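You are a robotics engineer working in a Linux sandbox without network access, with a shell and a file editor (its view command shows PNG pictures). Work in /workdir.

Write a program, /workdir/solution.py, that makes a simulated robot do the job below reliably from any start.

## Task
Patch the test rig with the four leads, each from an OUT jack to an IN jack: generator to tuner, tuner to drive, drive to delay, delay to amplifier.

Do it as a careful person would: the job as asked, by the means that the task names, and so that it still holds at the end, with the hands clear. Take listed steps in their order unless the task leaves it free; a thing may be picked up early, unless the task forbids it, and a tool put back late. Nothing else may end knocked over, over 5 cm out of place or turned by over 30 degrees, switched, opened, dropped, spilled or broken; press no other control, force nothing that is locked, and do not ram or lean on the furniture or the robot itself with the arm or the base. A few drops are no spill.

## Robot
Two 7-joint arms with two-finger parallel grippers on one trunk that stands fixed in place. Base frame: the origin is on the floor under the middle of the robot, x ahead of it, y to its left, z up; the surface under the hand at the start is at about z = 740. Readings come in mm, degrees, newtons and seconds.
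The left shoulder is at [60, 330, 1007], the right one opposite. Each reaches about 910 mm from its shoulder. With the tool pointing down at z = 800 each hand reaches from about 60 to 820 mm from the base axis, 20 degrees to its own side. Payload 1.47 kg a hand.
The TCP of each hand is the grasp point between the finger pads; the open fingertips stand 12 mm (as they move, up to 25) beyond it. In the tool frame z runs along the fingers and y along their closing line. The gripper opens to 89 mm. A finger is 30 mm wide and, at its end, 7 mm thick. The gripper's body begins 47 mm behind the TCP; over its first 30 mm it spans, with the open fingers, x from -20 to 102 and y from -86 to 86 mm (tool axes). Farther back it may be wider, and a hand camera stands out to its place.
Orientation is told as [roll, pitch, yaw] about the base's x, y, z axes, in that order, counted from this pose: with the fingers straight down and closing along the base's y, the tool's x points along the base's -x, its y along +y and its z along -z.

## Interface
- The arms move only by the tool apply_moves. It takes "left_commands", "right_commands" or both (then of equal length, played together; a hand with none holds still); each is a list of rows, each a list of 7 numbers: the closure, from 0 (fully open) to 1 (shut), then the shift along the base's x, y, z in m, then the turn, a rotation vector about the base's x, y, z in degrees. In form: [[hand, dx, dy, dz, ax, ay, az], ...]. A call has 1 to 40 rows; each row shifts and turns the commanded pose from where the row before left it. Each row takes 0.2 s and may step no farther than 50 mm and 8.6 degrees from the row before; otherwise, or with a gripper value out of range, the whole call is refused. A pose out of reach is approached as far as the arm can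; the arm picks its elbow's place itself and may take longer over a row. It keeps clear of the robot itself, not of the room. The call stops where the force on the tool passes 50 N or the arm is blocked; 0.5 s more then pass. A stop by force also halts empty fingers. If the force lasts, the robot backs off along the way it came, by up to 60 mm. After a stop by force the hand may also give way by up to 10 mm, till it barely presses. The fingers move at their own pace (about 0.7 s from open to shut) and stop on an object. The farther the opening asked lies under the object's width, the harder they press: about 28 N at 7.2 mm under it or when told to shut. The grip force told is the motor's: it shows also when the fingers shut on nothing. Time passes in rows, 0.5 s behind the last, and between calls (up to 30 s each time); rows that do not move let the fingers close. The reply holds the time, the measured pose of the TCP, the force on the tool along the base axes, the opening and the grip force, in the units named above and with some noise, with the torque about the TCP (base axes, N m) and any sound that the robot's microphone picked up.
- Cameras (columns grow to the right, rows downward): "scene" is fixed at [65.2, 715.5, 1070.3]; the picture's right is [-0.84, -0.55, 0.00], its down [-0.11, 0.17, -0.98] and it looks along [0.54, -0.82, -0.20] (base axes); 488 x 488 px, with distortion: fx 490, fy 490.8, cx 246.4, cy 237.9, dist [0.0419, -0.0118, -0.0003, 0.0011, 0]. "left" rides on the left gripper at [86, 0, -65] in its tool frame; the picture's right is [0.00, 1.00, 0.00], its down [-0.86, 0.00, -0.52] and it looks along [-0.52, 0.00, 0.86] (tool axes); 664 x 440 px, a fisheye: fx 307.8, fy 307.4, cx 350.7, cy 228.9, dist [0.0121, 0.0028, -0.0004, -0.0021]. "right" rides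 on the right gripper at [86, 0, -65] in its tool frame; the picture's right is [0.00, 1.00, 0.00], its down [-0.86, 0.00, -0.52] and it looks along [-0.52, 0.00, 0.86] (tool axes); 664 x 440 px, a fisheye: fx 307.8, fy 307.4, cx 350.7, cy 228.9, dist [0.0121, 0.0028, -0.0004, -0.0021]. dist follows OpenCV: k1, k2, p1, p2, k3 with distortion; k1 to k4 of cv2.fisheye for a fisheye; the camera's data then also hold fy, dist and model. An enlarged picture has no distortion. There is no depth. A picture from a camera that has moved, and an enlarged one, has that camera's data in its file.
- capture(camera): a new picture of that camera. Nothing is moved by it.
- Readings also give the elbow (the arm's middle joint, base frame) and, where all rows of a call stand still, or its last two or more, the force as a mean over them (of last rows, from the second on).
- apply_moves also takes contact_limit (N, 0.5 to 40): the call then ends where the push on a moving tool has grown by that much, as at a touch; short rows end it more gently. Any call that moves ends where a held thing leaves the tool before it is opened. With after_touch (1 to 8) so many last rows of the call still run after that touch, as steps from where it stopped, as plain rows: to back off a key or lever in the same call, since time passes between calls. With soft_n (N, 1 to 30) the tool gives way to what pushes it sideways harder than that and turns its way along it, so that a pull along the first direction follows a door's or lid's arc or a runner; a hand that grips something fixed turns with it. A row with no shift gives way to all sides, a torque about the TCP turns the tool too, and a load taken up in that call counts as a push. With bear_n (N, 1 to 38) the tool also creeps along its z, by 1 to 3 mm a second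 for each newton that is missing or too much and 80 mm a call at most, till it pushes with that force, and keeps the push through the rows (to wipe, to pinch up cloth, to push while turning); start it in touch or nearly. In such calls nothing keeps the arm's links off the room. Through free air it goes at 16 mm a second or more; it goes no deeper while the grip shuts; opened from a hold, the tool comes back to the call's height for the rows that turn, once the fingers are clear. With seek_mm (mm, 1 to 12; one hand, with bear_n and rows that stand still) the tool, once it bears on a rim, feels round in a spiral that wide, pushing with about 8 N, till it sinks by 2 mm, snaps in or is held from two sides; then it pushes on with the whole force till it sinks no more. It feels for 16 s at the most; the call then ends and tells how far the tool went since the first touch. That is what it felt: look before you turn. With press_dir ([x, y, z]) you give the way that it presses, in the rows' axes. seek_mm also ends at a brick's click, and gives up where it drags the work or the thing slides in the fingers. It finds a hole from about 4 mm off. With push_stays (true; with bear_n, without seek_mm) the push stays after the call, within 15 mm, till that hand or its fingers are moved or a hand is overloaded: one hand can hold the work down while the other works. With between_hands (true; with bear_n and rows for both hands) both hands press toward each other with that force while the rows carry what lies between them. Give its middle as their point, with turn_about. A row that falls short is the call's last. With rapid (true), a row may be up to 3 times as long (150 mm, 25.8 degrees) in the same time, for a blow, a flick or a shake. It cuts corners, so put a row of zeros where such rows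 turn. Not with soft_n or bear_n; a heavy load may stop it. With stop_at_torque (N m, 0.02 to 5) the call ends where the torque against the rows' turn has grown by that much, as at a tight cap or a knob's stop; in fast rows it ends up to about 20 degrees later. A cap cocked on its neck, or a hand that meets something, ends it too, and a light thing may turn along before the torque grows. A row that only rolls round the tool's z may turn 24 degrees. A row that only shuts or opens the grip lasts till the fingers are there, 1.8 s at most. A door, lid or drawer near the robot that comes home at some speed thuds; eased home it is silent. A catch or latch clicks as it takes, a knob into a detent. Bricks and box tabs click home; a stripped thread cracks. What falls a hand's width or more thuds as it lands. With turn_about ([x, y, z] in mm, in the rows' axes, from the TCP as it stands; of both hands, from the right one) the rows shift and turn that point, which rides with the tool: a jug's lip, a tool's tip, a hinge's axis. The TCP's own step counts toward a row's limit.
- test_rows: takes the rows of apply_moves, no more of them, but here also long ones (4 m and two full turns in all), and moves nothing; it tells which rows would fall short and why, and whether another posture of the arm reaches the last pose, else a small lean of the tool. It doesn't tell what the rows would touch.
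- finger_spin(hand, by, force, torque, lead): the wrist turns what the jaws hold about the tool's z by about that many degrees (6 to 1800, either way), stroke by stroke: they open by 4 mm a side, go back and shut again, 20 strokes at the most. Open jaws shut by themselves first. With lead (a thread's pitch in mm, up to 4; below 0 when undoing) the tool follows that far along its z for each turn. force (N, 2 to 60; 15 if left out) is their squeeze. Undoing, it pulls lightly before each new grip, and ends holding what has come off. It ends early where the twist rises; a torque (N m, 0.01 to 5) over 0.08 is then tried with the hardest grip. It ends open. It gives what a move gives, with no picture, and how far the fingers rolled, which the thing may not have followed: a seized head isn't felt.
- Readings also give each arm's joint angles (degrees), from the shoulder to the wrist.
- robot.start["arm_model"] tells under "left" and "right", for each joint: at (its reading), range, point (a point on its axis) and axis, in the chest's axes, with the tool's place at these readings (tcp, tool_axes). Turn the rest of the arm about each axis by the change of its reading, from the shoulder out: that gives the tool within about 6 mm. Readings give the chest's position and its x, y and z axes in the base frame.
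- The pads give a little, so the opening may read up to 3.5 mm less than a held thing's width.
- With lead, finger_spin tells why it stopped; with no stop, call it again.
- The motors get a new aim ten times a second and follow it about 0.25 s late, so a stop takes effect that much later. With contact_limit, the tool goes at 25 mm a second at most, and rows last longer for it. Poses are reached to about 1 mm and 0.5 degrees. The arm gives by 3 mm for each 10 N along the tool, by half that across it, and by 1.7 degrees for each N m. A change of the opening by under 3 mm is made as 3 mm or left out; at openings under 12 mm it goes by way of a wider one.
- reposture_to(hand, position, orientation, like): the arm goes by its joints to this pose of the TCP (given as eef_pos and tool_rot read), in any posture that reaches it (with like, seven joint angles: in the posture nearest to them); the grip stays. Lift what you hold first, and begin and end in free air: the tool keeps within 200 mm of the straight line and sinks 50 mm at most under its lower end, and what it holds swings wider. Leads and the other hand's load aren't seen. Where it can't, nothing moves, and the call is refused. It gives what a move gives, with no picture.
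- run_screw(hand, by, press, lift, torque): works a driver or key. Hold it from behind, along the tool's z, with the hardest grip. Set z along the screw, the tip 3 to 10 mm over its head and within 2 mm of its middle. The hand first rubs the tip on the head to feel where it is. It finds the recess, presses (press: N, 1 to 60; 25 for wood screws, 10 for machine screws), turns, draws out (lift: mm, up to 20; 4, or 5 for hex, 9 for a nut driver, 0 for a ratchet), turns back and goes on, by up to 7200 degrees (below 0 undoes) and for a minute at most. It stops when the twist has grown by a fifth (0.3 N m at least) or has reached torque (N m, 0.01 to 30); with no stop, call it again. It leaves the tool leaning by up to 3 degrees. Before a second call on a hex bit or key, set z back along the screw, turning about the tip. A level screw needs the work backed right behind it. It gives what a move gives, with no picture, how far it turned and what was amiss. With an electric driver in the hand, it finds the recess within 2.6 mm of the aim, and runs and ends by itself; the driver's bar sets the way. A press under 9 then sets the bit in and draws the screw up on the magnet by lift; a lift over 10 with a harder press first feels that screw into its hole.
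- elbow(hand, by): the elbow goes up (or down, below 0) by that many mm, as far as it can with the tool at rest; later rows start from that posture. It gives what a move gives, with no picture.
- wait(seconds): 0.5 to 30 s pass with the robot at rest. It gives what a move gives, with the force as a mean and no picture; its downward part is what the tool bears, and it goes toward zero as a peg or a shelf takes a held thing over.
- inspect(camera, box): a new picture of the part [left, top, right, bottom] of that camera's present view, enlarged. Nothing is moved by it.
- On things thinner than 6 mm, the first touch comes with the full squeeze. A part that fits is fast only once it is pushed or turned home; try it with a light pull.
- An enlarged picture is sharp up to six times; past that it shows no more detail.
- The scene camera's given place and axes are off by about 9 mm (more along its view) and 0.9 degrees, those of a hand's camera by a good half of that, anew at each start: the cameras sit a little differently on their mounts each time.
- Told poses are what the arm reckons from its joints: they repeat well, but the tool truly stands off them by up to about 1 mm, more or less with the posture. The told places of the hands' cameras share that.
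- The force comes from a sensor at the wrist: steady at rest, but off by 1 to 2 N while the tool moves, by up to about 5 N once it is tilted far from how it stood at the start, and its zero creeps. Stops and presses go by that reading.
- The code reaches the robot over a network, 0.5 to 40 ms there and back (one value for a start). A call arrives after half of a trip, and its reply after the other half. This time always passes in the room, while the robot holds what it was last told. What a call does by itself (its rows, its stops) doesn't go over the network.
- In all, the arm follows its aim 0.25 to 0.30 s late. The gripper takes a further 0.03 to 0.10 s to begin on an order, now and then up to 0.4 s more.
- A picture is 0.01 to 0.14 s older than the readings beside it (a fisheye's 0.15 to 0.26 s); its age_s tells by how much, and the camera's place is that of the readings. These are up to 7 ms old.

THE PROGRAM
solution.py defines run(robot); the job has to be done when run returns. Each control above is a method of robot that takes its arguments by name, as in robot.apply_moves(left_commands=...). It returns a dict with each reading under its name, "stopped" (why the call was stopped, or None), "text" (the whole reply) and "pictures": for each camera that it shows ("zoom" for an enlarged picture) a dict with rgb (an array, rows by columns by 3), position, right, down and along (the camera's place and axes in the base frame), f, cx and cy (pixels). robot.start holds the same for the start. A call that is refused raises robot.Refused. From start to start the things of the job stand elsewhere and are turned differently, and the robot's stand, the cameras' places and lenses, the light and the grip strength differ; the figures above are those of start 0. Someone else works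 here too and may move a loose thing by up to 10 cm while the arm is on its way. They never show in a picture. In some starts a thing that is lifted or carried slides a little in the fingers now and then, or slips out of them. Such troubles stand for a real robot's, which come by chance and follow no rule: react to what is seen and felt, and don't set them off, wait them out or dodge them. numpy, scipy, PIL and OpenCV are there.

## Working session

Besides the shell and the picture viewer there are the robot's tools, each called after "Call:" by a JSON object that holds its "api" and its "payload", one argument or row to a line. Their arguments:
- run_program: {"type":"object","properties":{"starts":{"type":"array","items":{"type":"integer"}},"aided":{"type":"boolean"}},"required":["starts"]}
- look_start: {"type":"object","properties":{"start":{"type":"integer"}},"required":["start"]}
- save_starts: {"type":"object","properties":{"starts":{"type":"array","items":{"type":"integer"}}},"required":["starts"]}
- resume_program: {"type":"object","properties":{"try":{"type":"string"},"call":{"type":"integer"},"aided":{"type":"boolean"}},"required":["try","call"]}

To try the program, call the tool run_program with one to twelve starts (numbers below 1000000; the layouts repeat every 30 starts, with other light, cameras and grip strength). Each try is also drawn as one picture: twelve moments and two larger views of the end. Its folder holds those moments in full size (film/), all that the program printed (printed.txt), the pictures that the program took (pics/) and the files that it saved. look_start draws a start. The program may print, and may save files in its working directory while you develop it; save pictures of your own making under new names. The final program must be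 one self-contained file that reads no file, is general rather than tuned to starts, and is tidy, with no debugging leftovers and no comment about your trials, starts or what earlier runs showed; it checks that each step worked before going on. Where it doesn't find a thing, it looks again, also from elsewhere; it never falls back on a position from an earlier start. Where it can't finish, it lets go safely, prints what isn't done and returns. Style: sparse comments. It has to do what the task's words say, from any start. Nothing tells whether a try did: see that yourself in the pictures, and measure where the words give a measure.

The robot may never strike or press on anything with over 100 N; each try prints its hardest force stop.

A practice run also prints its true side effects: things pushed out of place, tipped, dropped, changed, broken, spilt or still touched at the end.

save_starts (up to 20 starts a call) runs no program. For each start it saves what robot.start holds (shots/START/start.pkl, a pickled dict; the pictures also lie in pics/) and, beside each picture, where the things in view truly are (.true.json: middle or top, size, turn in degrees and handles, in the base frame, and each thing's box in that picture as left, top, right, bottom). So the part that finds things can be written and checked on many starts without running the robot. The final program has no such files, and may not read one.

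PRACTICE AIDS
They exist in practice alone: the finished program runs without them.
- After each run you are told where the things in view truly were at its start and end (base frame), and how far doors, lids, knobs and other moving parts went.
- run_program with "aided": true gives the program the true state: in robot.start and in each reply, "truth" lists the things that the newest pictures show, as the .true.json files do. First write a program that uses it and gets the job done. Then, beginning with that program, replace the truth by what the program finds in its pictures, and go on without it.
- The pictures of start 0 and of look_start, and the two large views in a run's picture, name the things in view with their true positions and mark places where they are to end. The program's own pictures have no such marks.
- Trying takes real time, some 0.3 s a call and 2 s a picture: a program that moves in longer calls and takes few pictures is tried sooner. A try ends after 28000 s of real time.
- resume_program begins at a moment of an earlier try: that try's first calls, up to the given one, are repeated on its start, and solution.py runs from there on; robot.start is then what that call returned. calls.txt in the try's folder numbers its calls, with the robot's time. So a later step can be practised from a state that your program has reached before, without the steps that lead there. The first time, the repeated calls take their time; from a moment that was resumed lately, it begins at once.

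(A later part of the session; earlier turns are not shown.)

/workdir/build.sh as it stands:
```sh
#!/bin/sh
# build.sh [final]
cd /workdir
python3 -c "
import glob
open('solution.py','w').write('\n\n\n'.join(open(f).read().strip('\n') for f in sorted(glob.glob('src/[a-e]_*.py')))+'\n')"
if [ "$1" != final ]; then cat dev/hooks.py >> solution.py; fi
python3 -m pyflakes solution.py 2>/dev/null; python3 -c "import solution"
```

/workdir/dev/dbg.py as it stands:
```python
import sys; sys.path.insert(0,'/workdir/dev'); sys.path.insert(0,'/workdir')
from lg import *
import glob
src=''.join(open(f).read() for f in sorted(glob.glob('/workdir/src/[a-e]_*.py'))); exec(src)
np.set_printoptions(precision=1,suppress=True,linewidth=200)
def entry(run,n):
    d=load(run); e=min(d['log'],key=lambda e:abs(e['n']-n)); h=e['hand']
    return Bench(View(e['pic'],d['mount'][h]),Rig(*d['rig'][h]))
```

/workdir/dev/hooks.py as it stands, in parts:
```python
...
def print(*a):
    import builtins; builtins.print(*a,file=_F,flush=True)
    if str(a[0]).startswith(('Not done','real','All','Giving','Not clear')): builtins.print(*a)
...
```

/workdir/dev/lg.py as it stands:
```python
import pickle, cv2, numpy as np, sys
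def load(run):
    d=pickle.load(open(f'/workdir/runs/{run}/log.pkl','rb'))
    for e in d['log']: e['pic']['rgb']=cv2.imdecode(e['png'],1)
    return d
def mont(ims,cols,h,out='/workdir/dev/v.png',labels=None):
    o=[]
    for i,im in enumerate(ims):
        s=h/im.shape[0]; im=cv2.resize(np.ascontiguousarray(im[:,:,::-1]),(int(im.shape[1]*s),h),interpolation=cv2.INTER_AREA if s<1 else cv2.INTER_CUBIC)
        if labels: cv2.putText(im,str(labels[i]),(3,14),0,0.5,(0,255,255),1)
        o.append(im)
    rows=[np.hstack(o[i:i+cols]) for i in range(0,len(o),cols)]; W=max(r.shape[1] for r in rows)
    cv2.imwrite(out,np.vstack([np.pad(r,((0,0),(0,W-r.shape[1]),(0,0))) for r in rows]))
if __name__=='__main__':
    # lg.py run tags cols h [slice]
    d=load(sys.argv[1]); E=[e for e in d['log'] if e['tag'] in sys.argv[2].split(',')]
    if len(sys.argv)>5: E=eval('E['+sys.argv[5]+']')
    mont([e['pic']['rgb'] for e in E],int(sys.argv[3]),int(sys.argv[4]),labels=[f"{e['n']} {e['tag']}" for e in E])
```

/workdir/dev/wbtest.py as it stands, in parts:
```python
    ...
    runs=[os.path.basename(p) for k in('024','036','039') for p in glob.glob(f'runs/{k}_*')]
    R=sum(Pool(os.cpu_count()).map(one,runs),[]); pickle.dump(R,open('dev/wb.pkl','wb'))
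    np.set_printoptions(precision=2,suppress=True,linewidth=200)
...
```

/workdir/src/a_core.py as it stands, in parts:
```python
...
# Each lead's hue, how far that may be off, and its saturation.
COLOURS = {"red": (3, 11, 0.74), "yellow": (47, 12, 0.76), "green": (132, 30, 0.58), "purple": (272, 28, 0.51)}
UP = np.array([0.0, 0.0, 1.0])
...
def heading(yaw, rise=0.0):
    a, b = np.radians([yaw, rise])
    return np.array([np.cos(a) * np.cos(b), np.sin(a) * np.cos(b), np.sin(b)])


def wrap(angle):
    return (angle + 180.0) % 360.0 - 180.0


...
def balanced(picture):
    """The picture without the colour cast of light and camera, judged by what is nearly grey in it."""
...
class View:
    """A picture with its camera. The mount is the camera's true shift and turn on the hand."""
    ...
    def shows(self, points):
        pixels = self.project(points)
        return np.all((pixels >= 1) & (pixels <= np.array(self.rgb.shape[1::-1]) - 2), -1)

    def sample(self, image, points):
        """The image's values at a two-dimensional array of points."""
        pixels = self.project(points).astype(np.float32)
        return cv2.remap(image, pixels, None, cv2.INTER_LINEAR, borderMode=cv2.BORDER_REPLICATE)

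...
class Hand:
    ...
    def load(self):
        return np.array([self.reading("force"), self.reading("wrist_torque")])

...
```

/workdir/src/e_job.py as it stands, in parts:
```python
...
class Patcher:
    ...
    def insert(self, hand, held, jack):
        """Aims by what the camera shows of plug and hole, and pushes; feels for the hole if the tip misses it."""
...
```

```bash
cd /workdir && cat src/e_job.py
```

```text
@dataclass
class Grasp:
    """Fingers round a point of something that lies on the bench, their tips lift above the bench."""
    point: np.ndarray
    yaw: float
    pitch: float
    opening: float
    lift: float = 0.0

    @property
    def angles(self):
        return 0.0, self.pitch, self.yaw

    @property
    def place(self):
        lean = np.radians(abs(self.pitch))
        height = BENCH + self.lift + FINGER_LENGTH * np.cos(lean) + FINGER_HALF_WIDTH * np.sin(lean)
        down = tool_axes(self.angles)[:, 2]
        return self.point + down * (height - self.point[2]) / down[2]

    def pose(self, above=0.0):
        return self.place + above * UP, self.angles

    def lack(self, clutter):
        """How much room is missing for the fingers."""
        return max(self.opening / 2 + FINGER_ROOM - room(clutter, self.point, self.yaw), 0.0)


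class Patcher:
    def __init__(self, hands, links):
        self.hands, self.links = hands, links
        self.jacks = [jack for link in links for jack in link]
        self.amplifier = links[-1][1]
        self.failures, self.moves = dict.fromkeys(COLOURS, 0), dict.fromkeys(COLOURS, 0)
        self.bumps = []
        self.random = np.random.default_rng(0)

    def use(self, hand):
        for other in self.hands:
            if other is not hand:
                other.park()
        return hand

    def by_nearness(self, y):
        return sorted(self.hands, key=lambda hand: -hand.side * y)

    def pitch_for(self, jack):
        return STEEP_PITCH if jack is self.amplifier else PITCH

    def clearance(self, rig, place, angles):
        """How far the gripper keeps off the board, the pedals and the amplifier."""
        points = place + GRIPPER_CORNERS @ tool_axes(angles).T
        height = points[:, 2] - BENCH
        top = np.where(points[:, 1] < self.amplifier.y + 40, AMPLIFIER_HEIGHT, PEDAL_HEIGHT)
        return (rig.distance(points) - np.where(height < 30, BOARD_DEPTH, 0))[height < top].min(initial=99.0)

    def whim(self, colour):
        """A random cost that grows with a lead's troubles, so that the same try is not repeated."""
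        return self.random.uniform(0, 15 * (self.failures[colour] + self.moves[colour]) + 1)

    def bumps_near(self, point):
        return sum(np.linalg.norm((point - bump)[:2]) < 18 for bump in self.bumps)

    # Looking and choosing

    def stands_in_jack(self, plug, bench):
        point = bench.view.hit(bench.view.project(plug.at(GRASP_AT)), bench.rig.at(0.0), UP)
        return bench.rig.distance(point) < 55 and any(
            jack.colour == plug.colour and abs(point[1] - jack.y) < 12 for jack in self.jacks)

    def clutter(self, bench, plug, others):
        """What the picture shows round a plug, and the plugs in the jacks with the stiff ends of their cables."""
        rig = bench.rig
        ends = [rig.at(jack.y + aside) - out * rig.normal
                for jack in self.jacks if jack.colour for out in range(0, 80, 4) for aside in (-4, 0, 4)]
        return np.array([*bench.clutter(plug, others), *ends]).reshape(-1, 3)

    def loose_plugs(self, benches):
        """The best sightings, as many of a colour as are not in a jack, each with the picture that shows it."""
        sightings = [(score - abs(plug.centre[1] - bench.view.position[1]) / 800, plug, bench)
                     for bench in benches for colour in COLOURS for plug, score in bench.plugs(colour)
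                     if not self.stands_in_jack(plug, bench)]
        loose = {}
        for _, plug, bench in sorted(sightings, key=lambda s: -s[0]):
            kin = [other for other in loose if other.colour == plug.colour]
            seated = sum(jack.colour == plug.colour for jack in self.jacks)
            if len(kin) + seated < 2 and all(np.linalg.norm(other.centre - plug.centre) > 13 for other in kin):
                loose[plug] = bench
        return loose

    def overview(self, shift):
        """The loose plugs, each with the clutter round it."""
        benches = []
        for hand in self.hands:
            self.use(hand).travel([540 + shift[0], (140 + shift[1]) * hand.side, BENCH + 260], (0, 10, 0))
            benches.append(Bench(hand.look(), hand.rig))
        loose = self.loose_plugs(benches)
        return {plug: self.clutter(bench, plug, loose) for plug, bench in loose.items()}

    def assign(self, loose):
        """Each lead's link: the one it has begun, or else one near where it lies."""
        links = {jack.colour: link for link in self.links for jack in link if jack.colour}
        fresh = [colour for colour in COLOURS if colour not in links and any(p.colour == colour for p in loose)]
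        free = [link for link in self.links if not any(jack.colour for jack in link)]
        if fresh and free:
            lead_y = [[np.mean([p.centre[1] for p in loose if p.colour == colour])] for colour in fresh]
            link_y = [[np.mean([jack.y for jack in link])] for link in free]
            for i, k in zip(*linear_sum_assignment(cdist(lead_y, link_y, "sqeuclidean"))):
                links[fresh[i]] = free[k]
        return links

    def choose(self, loose):
        """The plug and jack to join next, or None: first what is begun, lies free and covers no other plug."""
        blocked = {plug: Grasp(plug.at(GRASP_AT), plug.yaw, PITCH, PLUG_OPENING).lack(clutter) > 0
                   for plug, clutter in loose.items()}
        options = []
        for colour, link in self.assign(loose).items():
            plugs = sorted((p for p in loose if p.colour == colour), key=lambda p: p.centre[1])
            jacks = sorted((jack for jack in link if not jack.colour), key=lambda jack: jack.y)
            low, high = sorted(jack.y for jack in link)
            covered = sum(low - 25 < p.centre[1] < high + 25 for p in loose if p.colour != colour)
            pairs = zip(plugs, jacks) if len(plugs) == len(jacks) else itertools.product(plugs, jacks)
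            for plug, jack in pairs:
                cost = 100 * blocked[plug] + 30 * max(self.failures[colour] + self.moves[colour] - 4, 0)
                if len(jacks) == 2:
                    inward = (jack.y - plug.centre[1]) * (1 if jack is jacks[0] else -1)
                    cost += 110 + 20 * covered + 30 * sum(blocked[p] for p in plugs) + 0.5 * np.clip(inward, 0, 100)
                options.append((cost, plug, jack))
        return min(options, key=lambda option: option[0])[1:] if options else None

    def study(self, rough):
        """A close look from above, or else from the sides; gives the plug, its cable and the clutter."""
        hand = self.use(self.by_nearness(rough.centre[1])[0])
        hand.opening = FULL_OPENING
        for aside in (0, 80, -80):
            x, y = np.clip(rough.centre[0] + 10, 380, 600), rough.centre[1] + aside * hand.side
            hand.travel([x, y, BENCH + 200], (0, 10, 0))
            bench = Bench(hand.zoom(rough.at(-40.0), 160), hand.rig)
            plugs = self.loose_plugs([bench])
            near = [p for p in plugs if p.colour == rough.colour and np.linalg.norm(p.centre - rough.centre) < 25]
            if near:
                plug = fit_plug([bench.view], min(near, key=lambda p: np.linalg.norm(p.centre - rough.centre)), LYING)[0]
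                cable = bench.view.hit(bench.view.project(bench.cable(plug)), (BENCH + CABLE_RADIUS) * UP, UP)
                return plug, cable, self.clutter(bench, plug, plugs)
        raise Setback(f"the {rough.colour} plug is no longer where it was")

    # Taking and putting down

    def grip(self, hand, grasp, least_width):
        """Feels down to the bench, or to just over the cables on it, and shuts."""
        hand.move(*grasp.pose(hand.position[2] - grasp.place[2]), step=10)
        touched = hand.feel(grasp.place - (0 if grasp.lift else 2) * UP, 3)
        if hand.position[2] > grasp.place[2] + 2.5:
            self.bumps.append(grasp.point)
            raise Setback("something is under the fingers")
        hand.move([*grasp.place[:2], hand.position[2] + 0.6 if touched else grasp.place[2]], step=2)
        hand.set_opening(0)
        if not least_width < hand.width < 15.5:
            raise Setback(f"the fingers shut to {hand.width:.1f} mm")

    def take_plug(self, hand, plug, grasp, least_fit):
        """Looks again from just above, and takes the plug by its barrel; gives it in the tool frame."""
        along = (grasp.point - plug.centre) @ plug.direction
        hand.opening = grasp.opening
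        hand.travel(*grasp.pose(HOVER))
        seen, fits = fit_plug([hand.zoom(plug.at(GRASP_AT), 80)], plug, LYING, reach=6.0)
        if fits.mean() < least_fit:
            self.bumps.append(grasp.point)
            raise Setback(f"the {plug.colour} plug is not clearly in sight")
        grasp.point, grasp.yaw = seen.at(along), grasp.yaw + np.clip(wrap(seen.yaw - plug.yaw), -3, 3)
        self.grip(hand, grasp, 11.5)
        point, direction = hand.axes.T @ (grasp.point - hand.position), unit(hand.axes.T @ seen.direction * [1, 0, 1])
        return Plug(plug.colour, point * [1, 0, 1] - along * direction, direction)

    def take_cable(self, hand, colour, grasp):
        hand.opening = grasp.opening
        hand.travel(*grasp.pose(HOVER))
        view, aside = hand.zoom(grasp.point, 60), np.arange(-7, 7.1, 0.25)
        strip = Plug(colour, grasp.point, heading(grasp.yaw)).at(*np.meshgrid(np.arange(-5.0, 6), aside))
        profile = view.sample(tint(view.rgb, colour), strip).mean(1)
        if profile.max() < 0.4:
            raise Setback(f"the {colour} cable is no longer where it was")
        grasp.point = grasp.point + np.average(aside, weights=profile ** 2) * heading(grasp.yaw + 90)
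        self.grip(hand, grasp, 0.8)

    # Making room

    def holds(self, plug, cable, clutter):
        """Places on the barrel or the cable to take hold of, best first."""
        tall, options = clutter[clutter[:, 2] > BENCH + 10], []
        for along in np.arange(-32.0, 9, 4):
            grasp = Grasp(plug.at(along), plug.yaw, 0.0, PLUG_OPENING)
            cost = abs(along - GRASP_AT) + 15 * grasp.lack(tall) + 100 * (room(clutter, grasp.point, plug.yaw) < 5)
            if grasp.lack(clutter):
                grasp.lift = OVER_CABLES
                cost += 20 + grasp.lack(clutter)
            options.append((cost, grasp))
        for k in range(3, len(cable) - 3, 2):
            way = cable[k - 3] - cable[k + 3]
            grasp = Grasp(cable[k], np.degrees(np.arctan2(way[1], way[0])), 0.0, CABLE_OPENING)
            options.append((35 + 8 * k + 6 * grasp.lack(clutter) + 8 * grasp.lack(tall), grasp))
        options.sort(key=lambda option: option[0] + 50 * self.bumps_near(option[1].point) + self.whim(plug.colour))
        return [grasp for _, grasp in options]

    def free_places(self, plug, jack, clutter, rig):
        """Poses in which the plug would lie clear and within reach of its jack, best first."""
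        tied = [rig.at(other.y) - 46 * rig.normal for other in self.jacks if other.colour == plug.colour]
        low, high = min(self.amplifier.y - 100, plug.centre[1]), max(self.jacks[0].y + 40, plug.centre[1])
        yaws, options = {np.clip(plug.yaw, -most, most) for most in (0, 15, 30)}, []
        for back, y, yaw in itertools.product(range(75, 260, 12), plug.centre[1] + np.arange(-156, 157, 12), yaws):
            centre = rig.at(y) - back * rig.normal - (rig.z - BENCH - PLUG_RADIUS) * UP
            goal = Plug(plug.colour, centre, heading(yaw))
            if low <= y <= high and all(np.linalg.norm(goal.at(PLUG_TAIL) - end) < LEAD_SPAN for end in tied):
                cost = (3 * max(34 - room(clutter, goal.at(GRASP_AT), yaw, 28), 0) + 0.3 * abs(wrap(yaw - plug.yaw))
                        + 0.15 * np.linalg.norm(centre - plug.centre) + 0.1 * back + 0.2 * max(abs(y - jack.y) - 80, 0))
                options.append((cost + self.whim(plug.colour) / 2, goal))
        return [goal for _, goal in sorted(options, key=lambda option: option[0])]

    def ways_to_move(self, hand, plug, holds, places):
        """Pairs of a hold and where to bring it. A cable is just drawn back, with the plug in its wake."""
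        for hold in holds:
            along = (hold.point - plug.centre) @ plug.direction
            if hold.opening == PLUG_OPENING:
                goals = [Grasp(p.at(along), plug.yaw + wrap(p.yaw - plug.yaw), 0.0, 0.0, hold.lift) for p in places[:40:10]]
            else:
                length = np.linalg.norm(hold.point - plug.at(GRASP_AT))
                goals = [Grasp(hold.point - min(length, 80) * heading(hold.yaw), hold.yaw, 0.0, 0.0)]
            for goal, pitch, flip in itertools.product(goals, (0.0, STEEP_PITCH), (0, 180)):
                yaw = hand.unwound(hold.yaw + flip)
                way = replace(hold, yaw=yaw, pitch=pitch), replace(goal, yaw=yaw + goal.yaw - hold.yaw, pitch=pitch)
                if all(self.clearance(hand.rig, *g.pose()) > 5 and -60 < hand.side * g.yaw < 260 for g in way):
                    yield way

    def make_room(self, plug, cable, clutter, around, jack):
        """Moves a plug that cannot be plugged in as it lies to a better place."""
        holds = self.holds(plug, cable, clutter)
        places = self.free_places(plug, jack, np.r_[clutter, around], self.hands[0].rig)
        for hand in self.by_nearness(plug.centre[1]):
            for start, end in itertools.islice(self.ways_to_move(self.use(hand), plug, holds, places), 40):
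                if hand.reaches([start.pose(CLEAR_HEIGHT - BENCH), start.pose(), end.pose()]):
                    return self.carry(hand, plug, clutter, start, end)
        raise Setback(f"there is no hold on the {plug.colour} lead")

    def carry(self, hand, plug, clutter, start, end):
        if start.opening == PLUG_OPENING:
            self.take_plug(hand, plug, start, 0.35)
            drawn = self.drawn_out(hand, plug, clutter)
            hand.follow([(drawn, None), (drawn + 22 * UP, None), end.pose(28)], 5, contact_limit=CARRY_FORCE)
        else:
            self.bumps.append(start.point)
            self.take_cable(hand, plug.colour, start)
            hand.follow([start.pose(8), end.pose(8)], 5, contact_limit=SNAG_FORCE)
        let_go(hand)

    def drawn_out(self, hand, plug, clutter):
        """Where the hand has the plug off the bench, and out from under any cable across its pin."""
        crossed = room(clutter, plug.at(22.0), plug.yaw) < 8
        return hand.position - 45 * crossed * plug.direction + 6 * UP

    # Plugging in

    def plug_grasp(self, hand, plug, jack):
        """A grasp from which this hand can bring the plug to the jack, or None."""
        for askew in (0, 8):
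            yaw = hand.unwound(plug.yaw + askew * hand.side)
            grasp = Grasp(plug.at(GRASP_AT), yaw, self.pitch_for(jack), PLUG_OPENING + 0.55 * askew)
            home = hand.rig.at(jack.y) - 20 * hand.rig.normal + 20 * UP
            spare = (grasp.place, (0, grasp.pitch, yaw - 3 * hand.side))
            if (abs(yaw) < 150 and self.clearance(hand.rig, *grasp.pose()) > 5
                    and hand.reaches([grasp.pose(CLEAR_HEIGHT - BENCH), spare, (home, (0, grasp.pitch, hand.rig.yaw))])):
                return grasp
        return None

    def aim(self, hand, held, point):
        """The pose that puts the held plug's tip on the point, square to the rig."""
        x, y, z = held.direction
        angles = (0.0, np.degrees(np.arctan2(-z, -x)), hand.rig.yaw - np.degrees(np.arcsin(y)))
        return point - tool_axes(angles) @ held.at(PLUG_TIP), angles

    def route(self, hand, held, jack, drawn):
        """The way from the bench over the other plugs to just before the jack."""
        normal = hand.rig.normal
        before, square = self.aim(hand, held, hand.rig.at(jack.y) - 15 * normal)
        over = before - 12 * normal + 38 * UP
        lifted = np.array([min(drawn[0] - 8, over[0] - 5), drawn[1], over[2]])
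        return [(drawn, None), (lifted, None), (over, square), (before, square)]

    def push(self, hand, held, rest):
        """Pushes the plug in step by step, giving way to side loads, and eases off; tells how deep its tip got."""
        normal, commanded, enough = hand.rig.normal, hand.position, PUSH_FORCE
        hand.snapped = False
        for _ in range(50):
            tip = hand.axes @ held.at(PLUG_TIP)
            depth = -hand.rig.distance(hand.position + tip)
            force, torque = hand.load - rest
            thrust = -force @ normal
            side, twist = force + thrust * normal, torque + np.cross(tip / 1000, thrust * normal)
            if hand.snapped:
                enough = min(enough, thrust + 7)
            most = enough if depth > ENTERED else 10.0
            if thrust > most or depth > DEEPEST or self.clearance(hand.rig, hand.position, hand.angles) < 1:
                break
            shift = (2.0 if np.linalg.norm(side) < 3 and thrust < most - 8 else 0.9) * normal + GIVE * side
            commanded = commanded + shift
            if not hand.nudge(shift, TURN_GIVE * twist):
                return depth
        hand.nudge(hand.position - commanded)
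        return depth

    def insert(self, hand, held, jack):
        """Aims by what the camera shows of plug and hole, and pushes; feels for the hole if the tip misses it."""
        normal = hand.rig.normal
        for seek in (3, 5, 8):
            hole = hand.rig.at(jack.y)
            view = hand.zoom(hole - 45 * normal, 85)
            held = see_held(hand, held, view)
            seen = fit_hole(view, hole, normal)
            hole = hole if seen is None else seen
            hand.move(*self.aim(hand, held, hole - 9 * normal), step=5, contact_limit=CARRY_FORCE)
            hand.move(hole - 6 * normal - hand.axes @ held.at(PLUG_TIP), step=5, contact_limit=CARRY_FORCE)
            rest = hand.load
            hand.feel(hand.position + 12 * normal, 4, step=1)
            hand.play(hand.still(3))
            depth = self.push(hand, held, rest)
            if depth < ENTERED and hand.width > 10:
                hand.play(hand.still(5), bear_n=8, seek_mm=seek, press_dir=normal.tolist(),
                          turn_about=(hand.axes @ held.at(PLUG_TIP)).tolist())
                hand.play(hand.still(3))
                depth = self.push(hand, held, rest)
            if depth >= ENTERED or hand.width < 10:
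                jack.colour = held.colour
                return
            hand.move(hand.position - (depth + 10) * normal, step=5)
            hand.move(*self.aim(hand, held, hole - 15 * normal), step=5)
        raise Setback(f"the {held.colour} plug did not find the {jack.name} jack")

    def release(self, hand):
        hand.set_opening(RELEASE_OPENING)
        hand.nudge(-6 * hand.rig.normal)
        hand.feel(hand.position - 8 * hand.rig.normal + 40 * UP, CARRY_FORCE, step=5)
        hand.rise()

    def gap(self, hand, jack):
        """How far the plug stands out from home, or None where none is in the jack."""
        normal, hole = hand.rig.normal, hand.rig.at(jack.y)
        for back, aside in ((50, 0), (75, 25), (75, -25)):
            hand.travel(hole - back * normal + aside * np.cross(UP, normal) + 105 * UP, (0, PITCH, hand.rig.yaw))
            view = hand.zoom(hole - 30 * normal, 75)
            fitted = [fit_plug([view], Plug(jack.colour, hole - (PLUG_SHOULDER + out) * normal, normal), SEATED)
                      for out in (0, 7, 14, 21)]
            plug, fits = max(fitted, key=lambda fit: fit[1].mean())
            if fits.mean() > 0.55:
                return hand.rig.distance(plug.at(PLUG_SHOULDER))
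        return None

    def press_home(self, hand, jack, gap):
        """Takes a plug that stands in its jack anew and pushes it."""
        normal = hand.rig.normal
        direction = tool_axes((0, self.pitch_for(jack), 0)).T @ heading(0)
        held = Plug(jack.colour, np.array([0, 0, 17.0]) + 16 * direction, direction)
        place, angles = self.aim(hand, held, hand.rig.at(jack.y) + (PLUG_TIP - PLUG_SHOULDER - gap) * normal)
        hand.opening = RELEASE_OPENING
        hand.travel(place - 10 * normal + 45 * UP, angles)
        hand.move(place, step=2.5, contact_limit=4)
        rest = hand.load
        hand.set_opening(0)
        if hand.width > 10:
            self.push(hand, held, rest)
            jack.gap_limit = 6.0
        self.release(hand)

    def confirm(self, hand, jack):
        """Looks whether the plug is home; presses it if it was not heard to snap, or has come out since."""
        jack.home = False
        for _ in range(3):
            gap = self.gap(hand, jack)
            if gap is None:
                colour, jack.colour, jack.gap_limit = jack.colour, None, -np.inf
                raise Setback(f"the {colour} plug is not in the {jack.name} jack")
            if gap < jack.gap_limit:
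                jack.home, jack.gap_limit = True, gap + 2
                return
            self.press_home(hand, jack, gap)
        raise Setback(f"the plug does not go home in the {jack.name} jack")

    def connect(self, rough, jack, around):
        """Brings the plug into the jack, or first to a place where it can be taken."""
        plug, cable, clutter = self.study(rough)
        for hand in self.by_nearness((plug.centre[1] + jack.y) / 2):
            grasp = self.plug_grasp(self.use(hand), plug, jack)
            if grasp:
                break
        if grasp is None or grasp.lack(clutter) or self.bumps_near(grasp.point) or self.failures[plug.colour] % 3 == 2:
            self.make_room(plug, cable, clutter, around, jack)
            self.moves[plug.colour] += 1
            self.failures[plug.colour], self.bumps = 0, []
            return
        held = self.take_plug(hand, plug, grasp, 0.6)
        hand.follow(self.route(hand, held, jack, self.drawn_out(hand, plug, clutter)), 5, contact_limit=CARRY_FORCE)
        self.insert(hand, held, jack)
        jack.gap_limit = 4.5 if hand.snapped else -np.inf
        self.release(hand)
        self.check([jack])
        self.failures[plug.colour] = self.moves[plug.colour] = 0

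    def check(self, jacks):
        for jack in sorted(jacks, key=lambda jack: jack.y):
            self.confirm(self.use(self.by_nearness(jack.y)[0]), jack)

    def step(self):
        """Looks the bench over, from elsewhere if need be, and joins the plug that comes next."""
        for shift in ((0, 0), (-110, 60), (30, -90), (-40, 160)):
            loose = self.overview(shift)
            choice = self.choose(loose)
            if choice:
                plug, jack = choice
                try:
                    return self.connect(plug, jack, loose[plug])
                except Setback:
                    self.failures[plug.colour] += 1
                    raise
        raise Setback("no loose plug is in sight")

    def advance(self):
        """Checks or joins one more plug; tells whether all have been seen home once more at the end."""
        self.check(jack for jack in self.jacks if jack.colour and not jack.home)
        if all(jack.home for jack in self.jacks):
            self.check(self.jacks)
            return True
        self.step()
        return False


def let_go(hand):
    """Lays what the hand holds on the bench, opens and rises."""
    if hand.opening == 0:
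        if hand.width > 2:
            short = 90 - hand.rig.distance(hand.position)
            if short > 0 and hand.position[2] > BENCH + 60:
                hand.insist(hand.position - short * hand.rig.normal, 5)
            hand.insist(np.array([*hand.position[:2], BENCH + FINGER_LENGTH + 2]), 15)
        hand.set_opening(RELEASE_OPENING)
        hand.tangled = True
    hand.rise()


def attempt(times, hands, action):
    """Empties and parks the hands and runs the action, till it gives a result."""
    for _ in range(times):
        try:
            for hand in hands:
                let_go(hand)
                hand.park()
            result = action()
            if result:
                return result
        except (Setback, hands[0].robot.Refused, ValueError, IndexError) as setback:
            print("Setback:", setback)
    return None


def run(robot):
    hands = [Hand(robot, "right"), Hand(robot, "left")]
    links = attempt(3, hands, lambda: survey(hands))
    if links:
        attempt(60, hands, Patcher(hands, links).advance)
    undone = [f"{source} to {sink}" for k, (source, sink) in enumerate(zip(CHAIN, CHAIN[1:]))
              if not links or not all(jack.home for jack in links[k])]
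    for hand in hands:
        if not attempt(3, [hand], lambda: True):
            undone.append(f"clearing the {hand.name} hand")
    print("Not done: " + ", ".join(undone) if undone else "All four leads are patched.")
```

```bash
cd /workdir && cat > dev/yel.py <<'E'
import sys,glob,os,pickle; sys.path.insert(0,'/workdir/dev'); os.chdir('/workdir'); os.environ['OMP_NUM_THREADS']='1'
from dbg import *
from multiprocessing import Pool
cv2.setNumThreads(1)
def one(run):
    d=load(run); out=[]
    for e in d['log']:
        if e['tag'] not in('take_plug','gap','study','overview') or not e['truth']: continue
        p=balanced(e['pic']); v=View(p,d['mount'][e['hand']])
        for t in e['truth']:
            if not t['name'].endswith(' plug'): continue
            c=np.array(t['centre']); di=heading(t['yaw']+90)
            if c[2]>770: di=heading(0)
            best=None
            for sgn in (1,-1):
                pts=np.array([[c+sgn*a*di+b*np.cross(UP,di)+3*UP for a in range(-24,-4,2)] for b in(-3,0,3)])
                if not v.shows(pts).all(): continue
                px=v.sample(p['rgb'],pts).reshape(-1,1,3).astype(np.float32)
                h,s,val=cv2.cvtColor(px,cv2.COLOR_RGB2HSV).reshape(-1,3).T
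                if best is None or np.median(s)>best[1]: best=(np.median(wrap(h-COLOURS[t['name'].split()[0]][0])),np.median(s),np.median(val),np.median(px[:,0,0]))
            if best and best[1]>0.35: out.append((run,e['tag'],t['name'].split()[0],*best))
    return out
if __name__=='__main__':
    runs=[os.path.basename(p) for k in('020','024','030','036','039') for p in glob.glob(f'runs/{k}_*')]
    R=sum(Pool(os.cpu_count()).map(one,runs),[]); pickle.dump(R,open('dev/yel.pkl','wb'))
    np.set_printoptions(precision=2,suppress=True,linewidth=200)
    for c in COLOURS:
        A=np.array([r[3:] for r in R if r[2]==c]); k=np.abs(A[:,0])<40
        print(c,len(A),k.sum(),'hue',COLOURS[c][0]+np.percentile(A[k,0],[0.5,2,10,50,90,98,99.5]),'sat',np.percentile(A[k,1],[2,10,50,90]))
    A=np.array([r[3:] for r in R if r[2]=='yellow']); A=A[np.abs(A[:,0])<40]
    for lo,hi in((0,100),(100,160),(160,220),(220,240),(240,256)):
        k=(A[:,2]>=lo)&(A[:,2]<hi)
        if k.any(): print(lo,hi,k.sum(),47+np.percentile(A[k,0],[2,50,98]),np.percentile(A[k,1],[2,50,98]))
E
nproc; time python3 dev/yel.py
```

```text
2
red 4098 4094 hue [ 1.93  2.27  2.68  3.47 21.15 22.19 25.57] sat [0.57 0.65 0.75 0.86]
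yellow 4546 4537 hue [22.73 24.08 25.68 44.59 47.27 53.64 59.38] sat [0.58 0.7  0.81 0.86]
green 4328 4152 hue [113.16 129.53 131.85 133.57 135.   136.59 144.77] sat [0.45 0.51 0.57 0.6 ]
purple 3954 3951 hue [268.56 268.89 269.55 270.71 272.24 274.12 275.87] sat [0.43 0.49 0.53 0.55]
0 100 60 [23.41 26.93 43.93] [0.45 0.85 0.96]
100 160 1078 [22.89 26.02 45.21] [0.71 0.85 0.93]
160 220 1864 [26.52 44.55 47.07] [0.66 0.81 0.86]
220 240 953 [43.62 45.39 52.56] [0.58 0.78 0.83]
240 256 582 [44.32 47.19 60.09] [0.52 0.74 0.82]
real	1m36.958s
user	2m39.407s
sys	0m11.111s
```

```bash
cd /workdir && sed -i 's/"yellow": (47, 12, 0.76)/"yellow": (51, 14, 0.76)/' src/a_core.py && ./build.sh && cp dev/wb.pkl dev/wb_47.pkl && sed -e "s/^MODES=.*/MODES={'wb':(1,1,1),'bright':(1.4,1.4,1.4)}/" -e "s#dev/wb.pkl#dev/wb_51.pkl#" dev/wbtest.py > dev/wbtest2.py && time python3 dev/wbtest2.py && python3 - <<'E'
import pickle,numpy as np
np.set_printoptions(precision=2,suppress=True,linewidth=200)
R=pickle.load(open('dev/wb_47.pkl','rb'))
for k in('take','gap','over','false'):
    for m in('old','wb','bright'):
        A=np.array([r[4:] for r in R if r[:2]==(m,k)],float)
        print('prev',f'{k:7}{m:7}{len(A):4} mean {A[:,0].mean():.3f}',np.percentile(A[:,0],[0,2,50,100]))
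E
```

```text
take   wb      286 mean 0.989 [0.75 0.83 1.   1.  ] [-3.13 -2.04 -0.36  1.72  2.87] [-1.98 -1.59  0.02  1.58  1.98]
take   bright  286 mean 0.989 [0.75 0.82 1.   1.  ] [-3.16 -2.05 -0.37  1.72  2.84] [-1.98 -1.59  0.03  1.57  1.99]
gap    wb      285 mean 0.947 [0.34 0.84 0.95 1.  ] [-2.48 -1.33  0.44  2.45  3.81] [0. 0. 0. 0. 0.]
gap    bright  285 mean 0.942 [0.34 0.82 0.95 1.  ] [-2.48 -1.33  0.45  2.46  3.82] [0. 0. 0. 0. 0.]
over   wb      298 mean 1.429 [1.31 1.34 1.43 1.49]
over   bright  298 mean 1.413 [0.   1.28 1.43 1.49]
false  wb       72 mean 0.278 [0. 0. 0. 2.]
false  bright   72 mean 0.389 [0. 0. 0. 2.]
finger wb      144 mean 1.000 [1. 1. 1. 1.]
finger bright  144 mean 1.000 [1. 1. 1. 1.]
drive  wb       72 mean 0.160 [0.14 0.14 0.16 0.19] [0.51 0.52 0.55 0.57 0.57] [11.   11.   16.12 22.   22.  ]
drive  bright   72 mean 0.162 [0.14 0.15 0.16 0.19] [0.51 0.52 0.55 0.56 0.57] [11.   11.   16.38 22.14 22.25]
tuner  wb       72 mean 0.629 [0.6  0.61 0.63 0.66] [0.04 0.04 0.07 0.1  0.1 ] [11.   11.   15.62 21.89 22.  ]
tuner  bright   72 mean 0.631 [0.61 0.61 0.63 0.66] [0.04 0.04 0.07 0.1  0.1 ] [11.   11.   15.62 21.89 22.  ]
delay  wb       72 mean 0.339 [0.33 0.33 0.34 0.34] [0.32 0.32 0.33 0.33 0.33] [10.75 10.75 15.5  21.75 21.75]
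delay  bright   72 mean 0.338 [0.32 0.32 0.34 0.35] [0.32 0.32 0.33 0.34 0.34] [10.5  10.75 15.38 21.75 21.75]
prev take   old     286 mean 0.984 [0.75 0.82 1.   1.  ]
prev take   wb      286 mean 0.988 [0.75 0.83 1.   1.  ]
prev take   bright  286 mean 0.988 [0.75 0.82 1.   1.  ]
prev gap    old     285 mean 0.941 [0.27 0.82 0.95 1.  ]
prev gap    wb      285 mean 0.949 [0.34 0.84 0.96 1.  ]
prev gap    bright  285 mean 0.940 [0.34 0.82 0.95 1.  ]
prev over   old     298 mean 1.424 [1.31 1.33 1.43 1.49]
prev over   wb      298 mean 1.427 [1.04 1.34 1.43 1.49]
prev over   bright  298 mean 1.302 [0.   0.   1.42 1.49]
prev false  old      72 mean 0.708 [0. 0. 0. 4.]
prev false  wb       72 mean 0.278 [0. 0. 0. 2.]
prev false  bright   72 mean 0.542 [0. 0. 0. 3.]
real	3m46.824s
user	6m48.937s
sys	0m7.028s
```

```bash
cd /workdir && ./build.sh final && cp solution.py dev/final_v2.py && md5sum solution.py && awk 'length>125' solution.py | wc -l && grep -n "truth\|open(\|pickle" solution.py
```

```text
f09319df7409ab2d2780f2962eb7a567  solution.py
0
```

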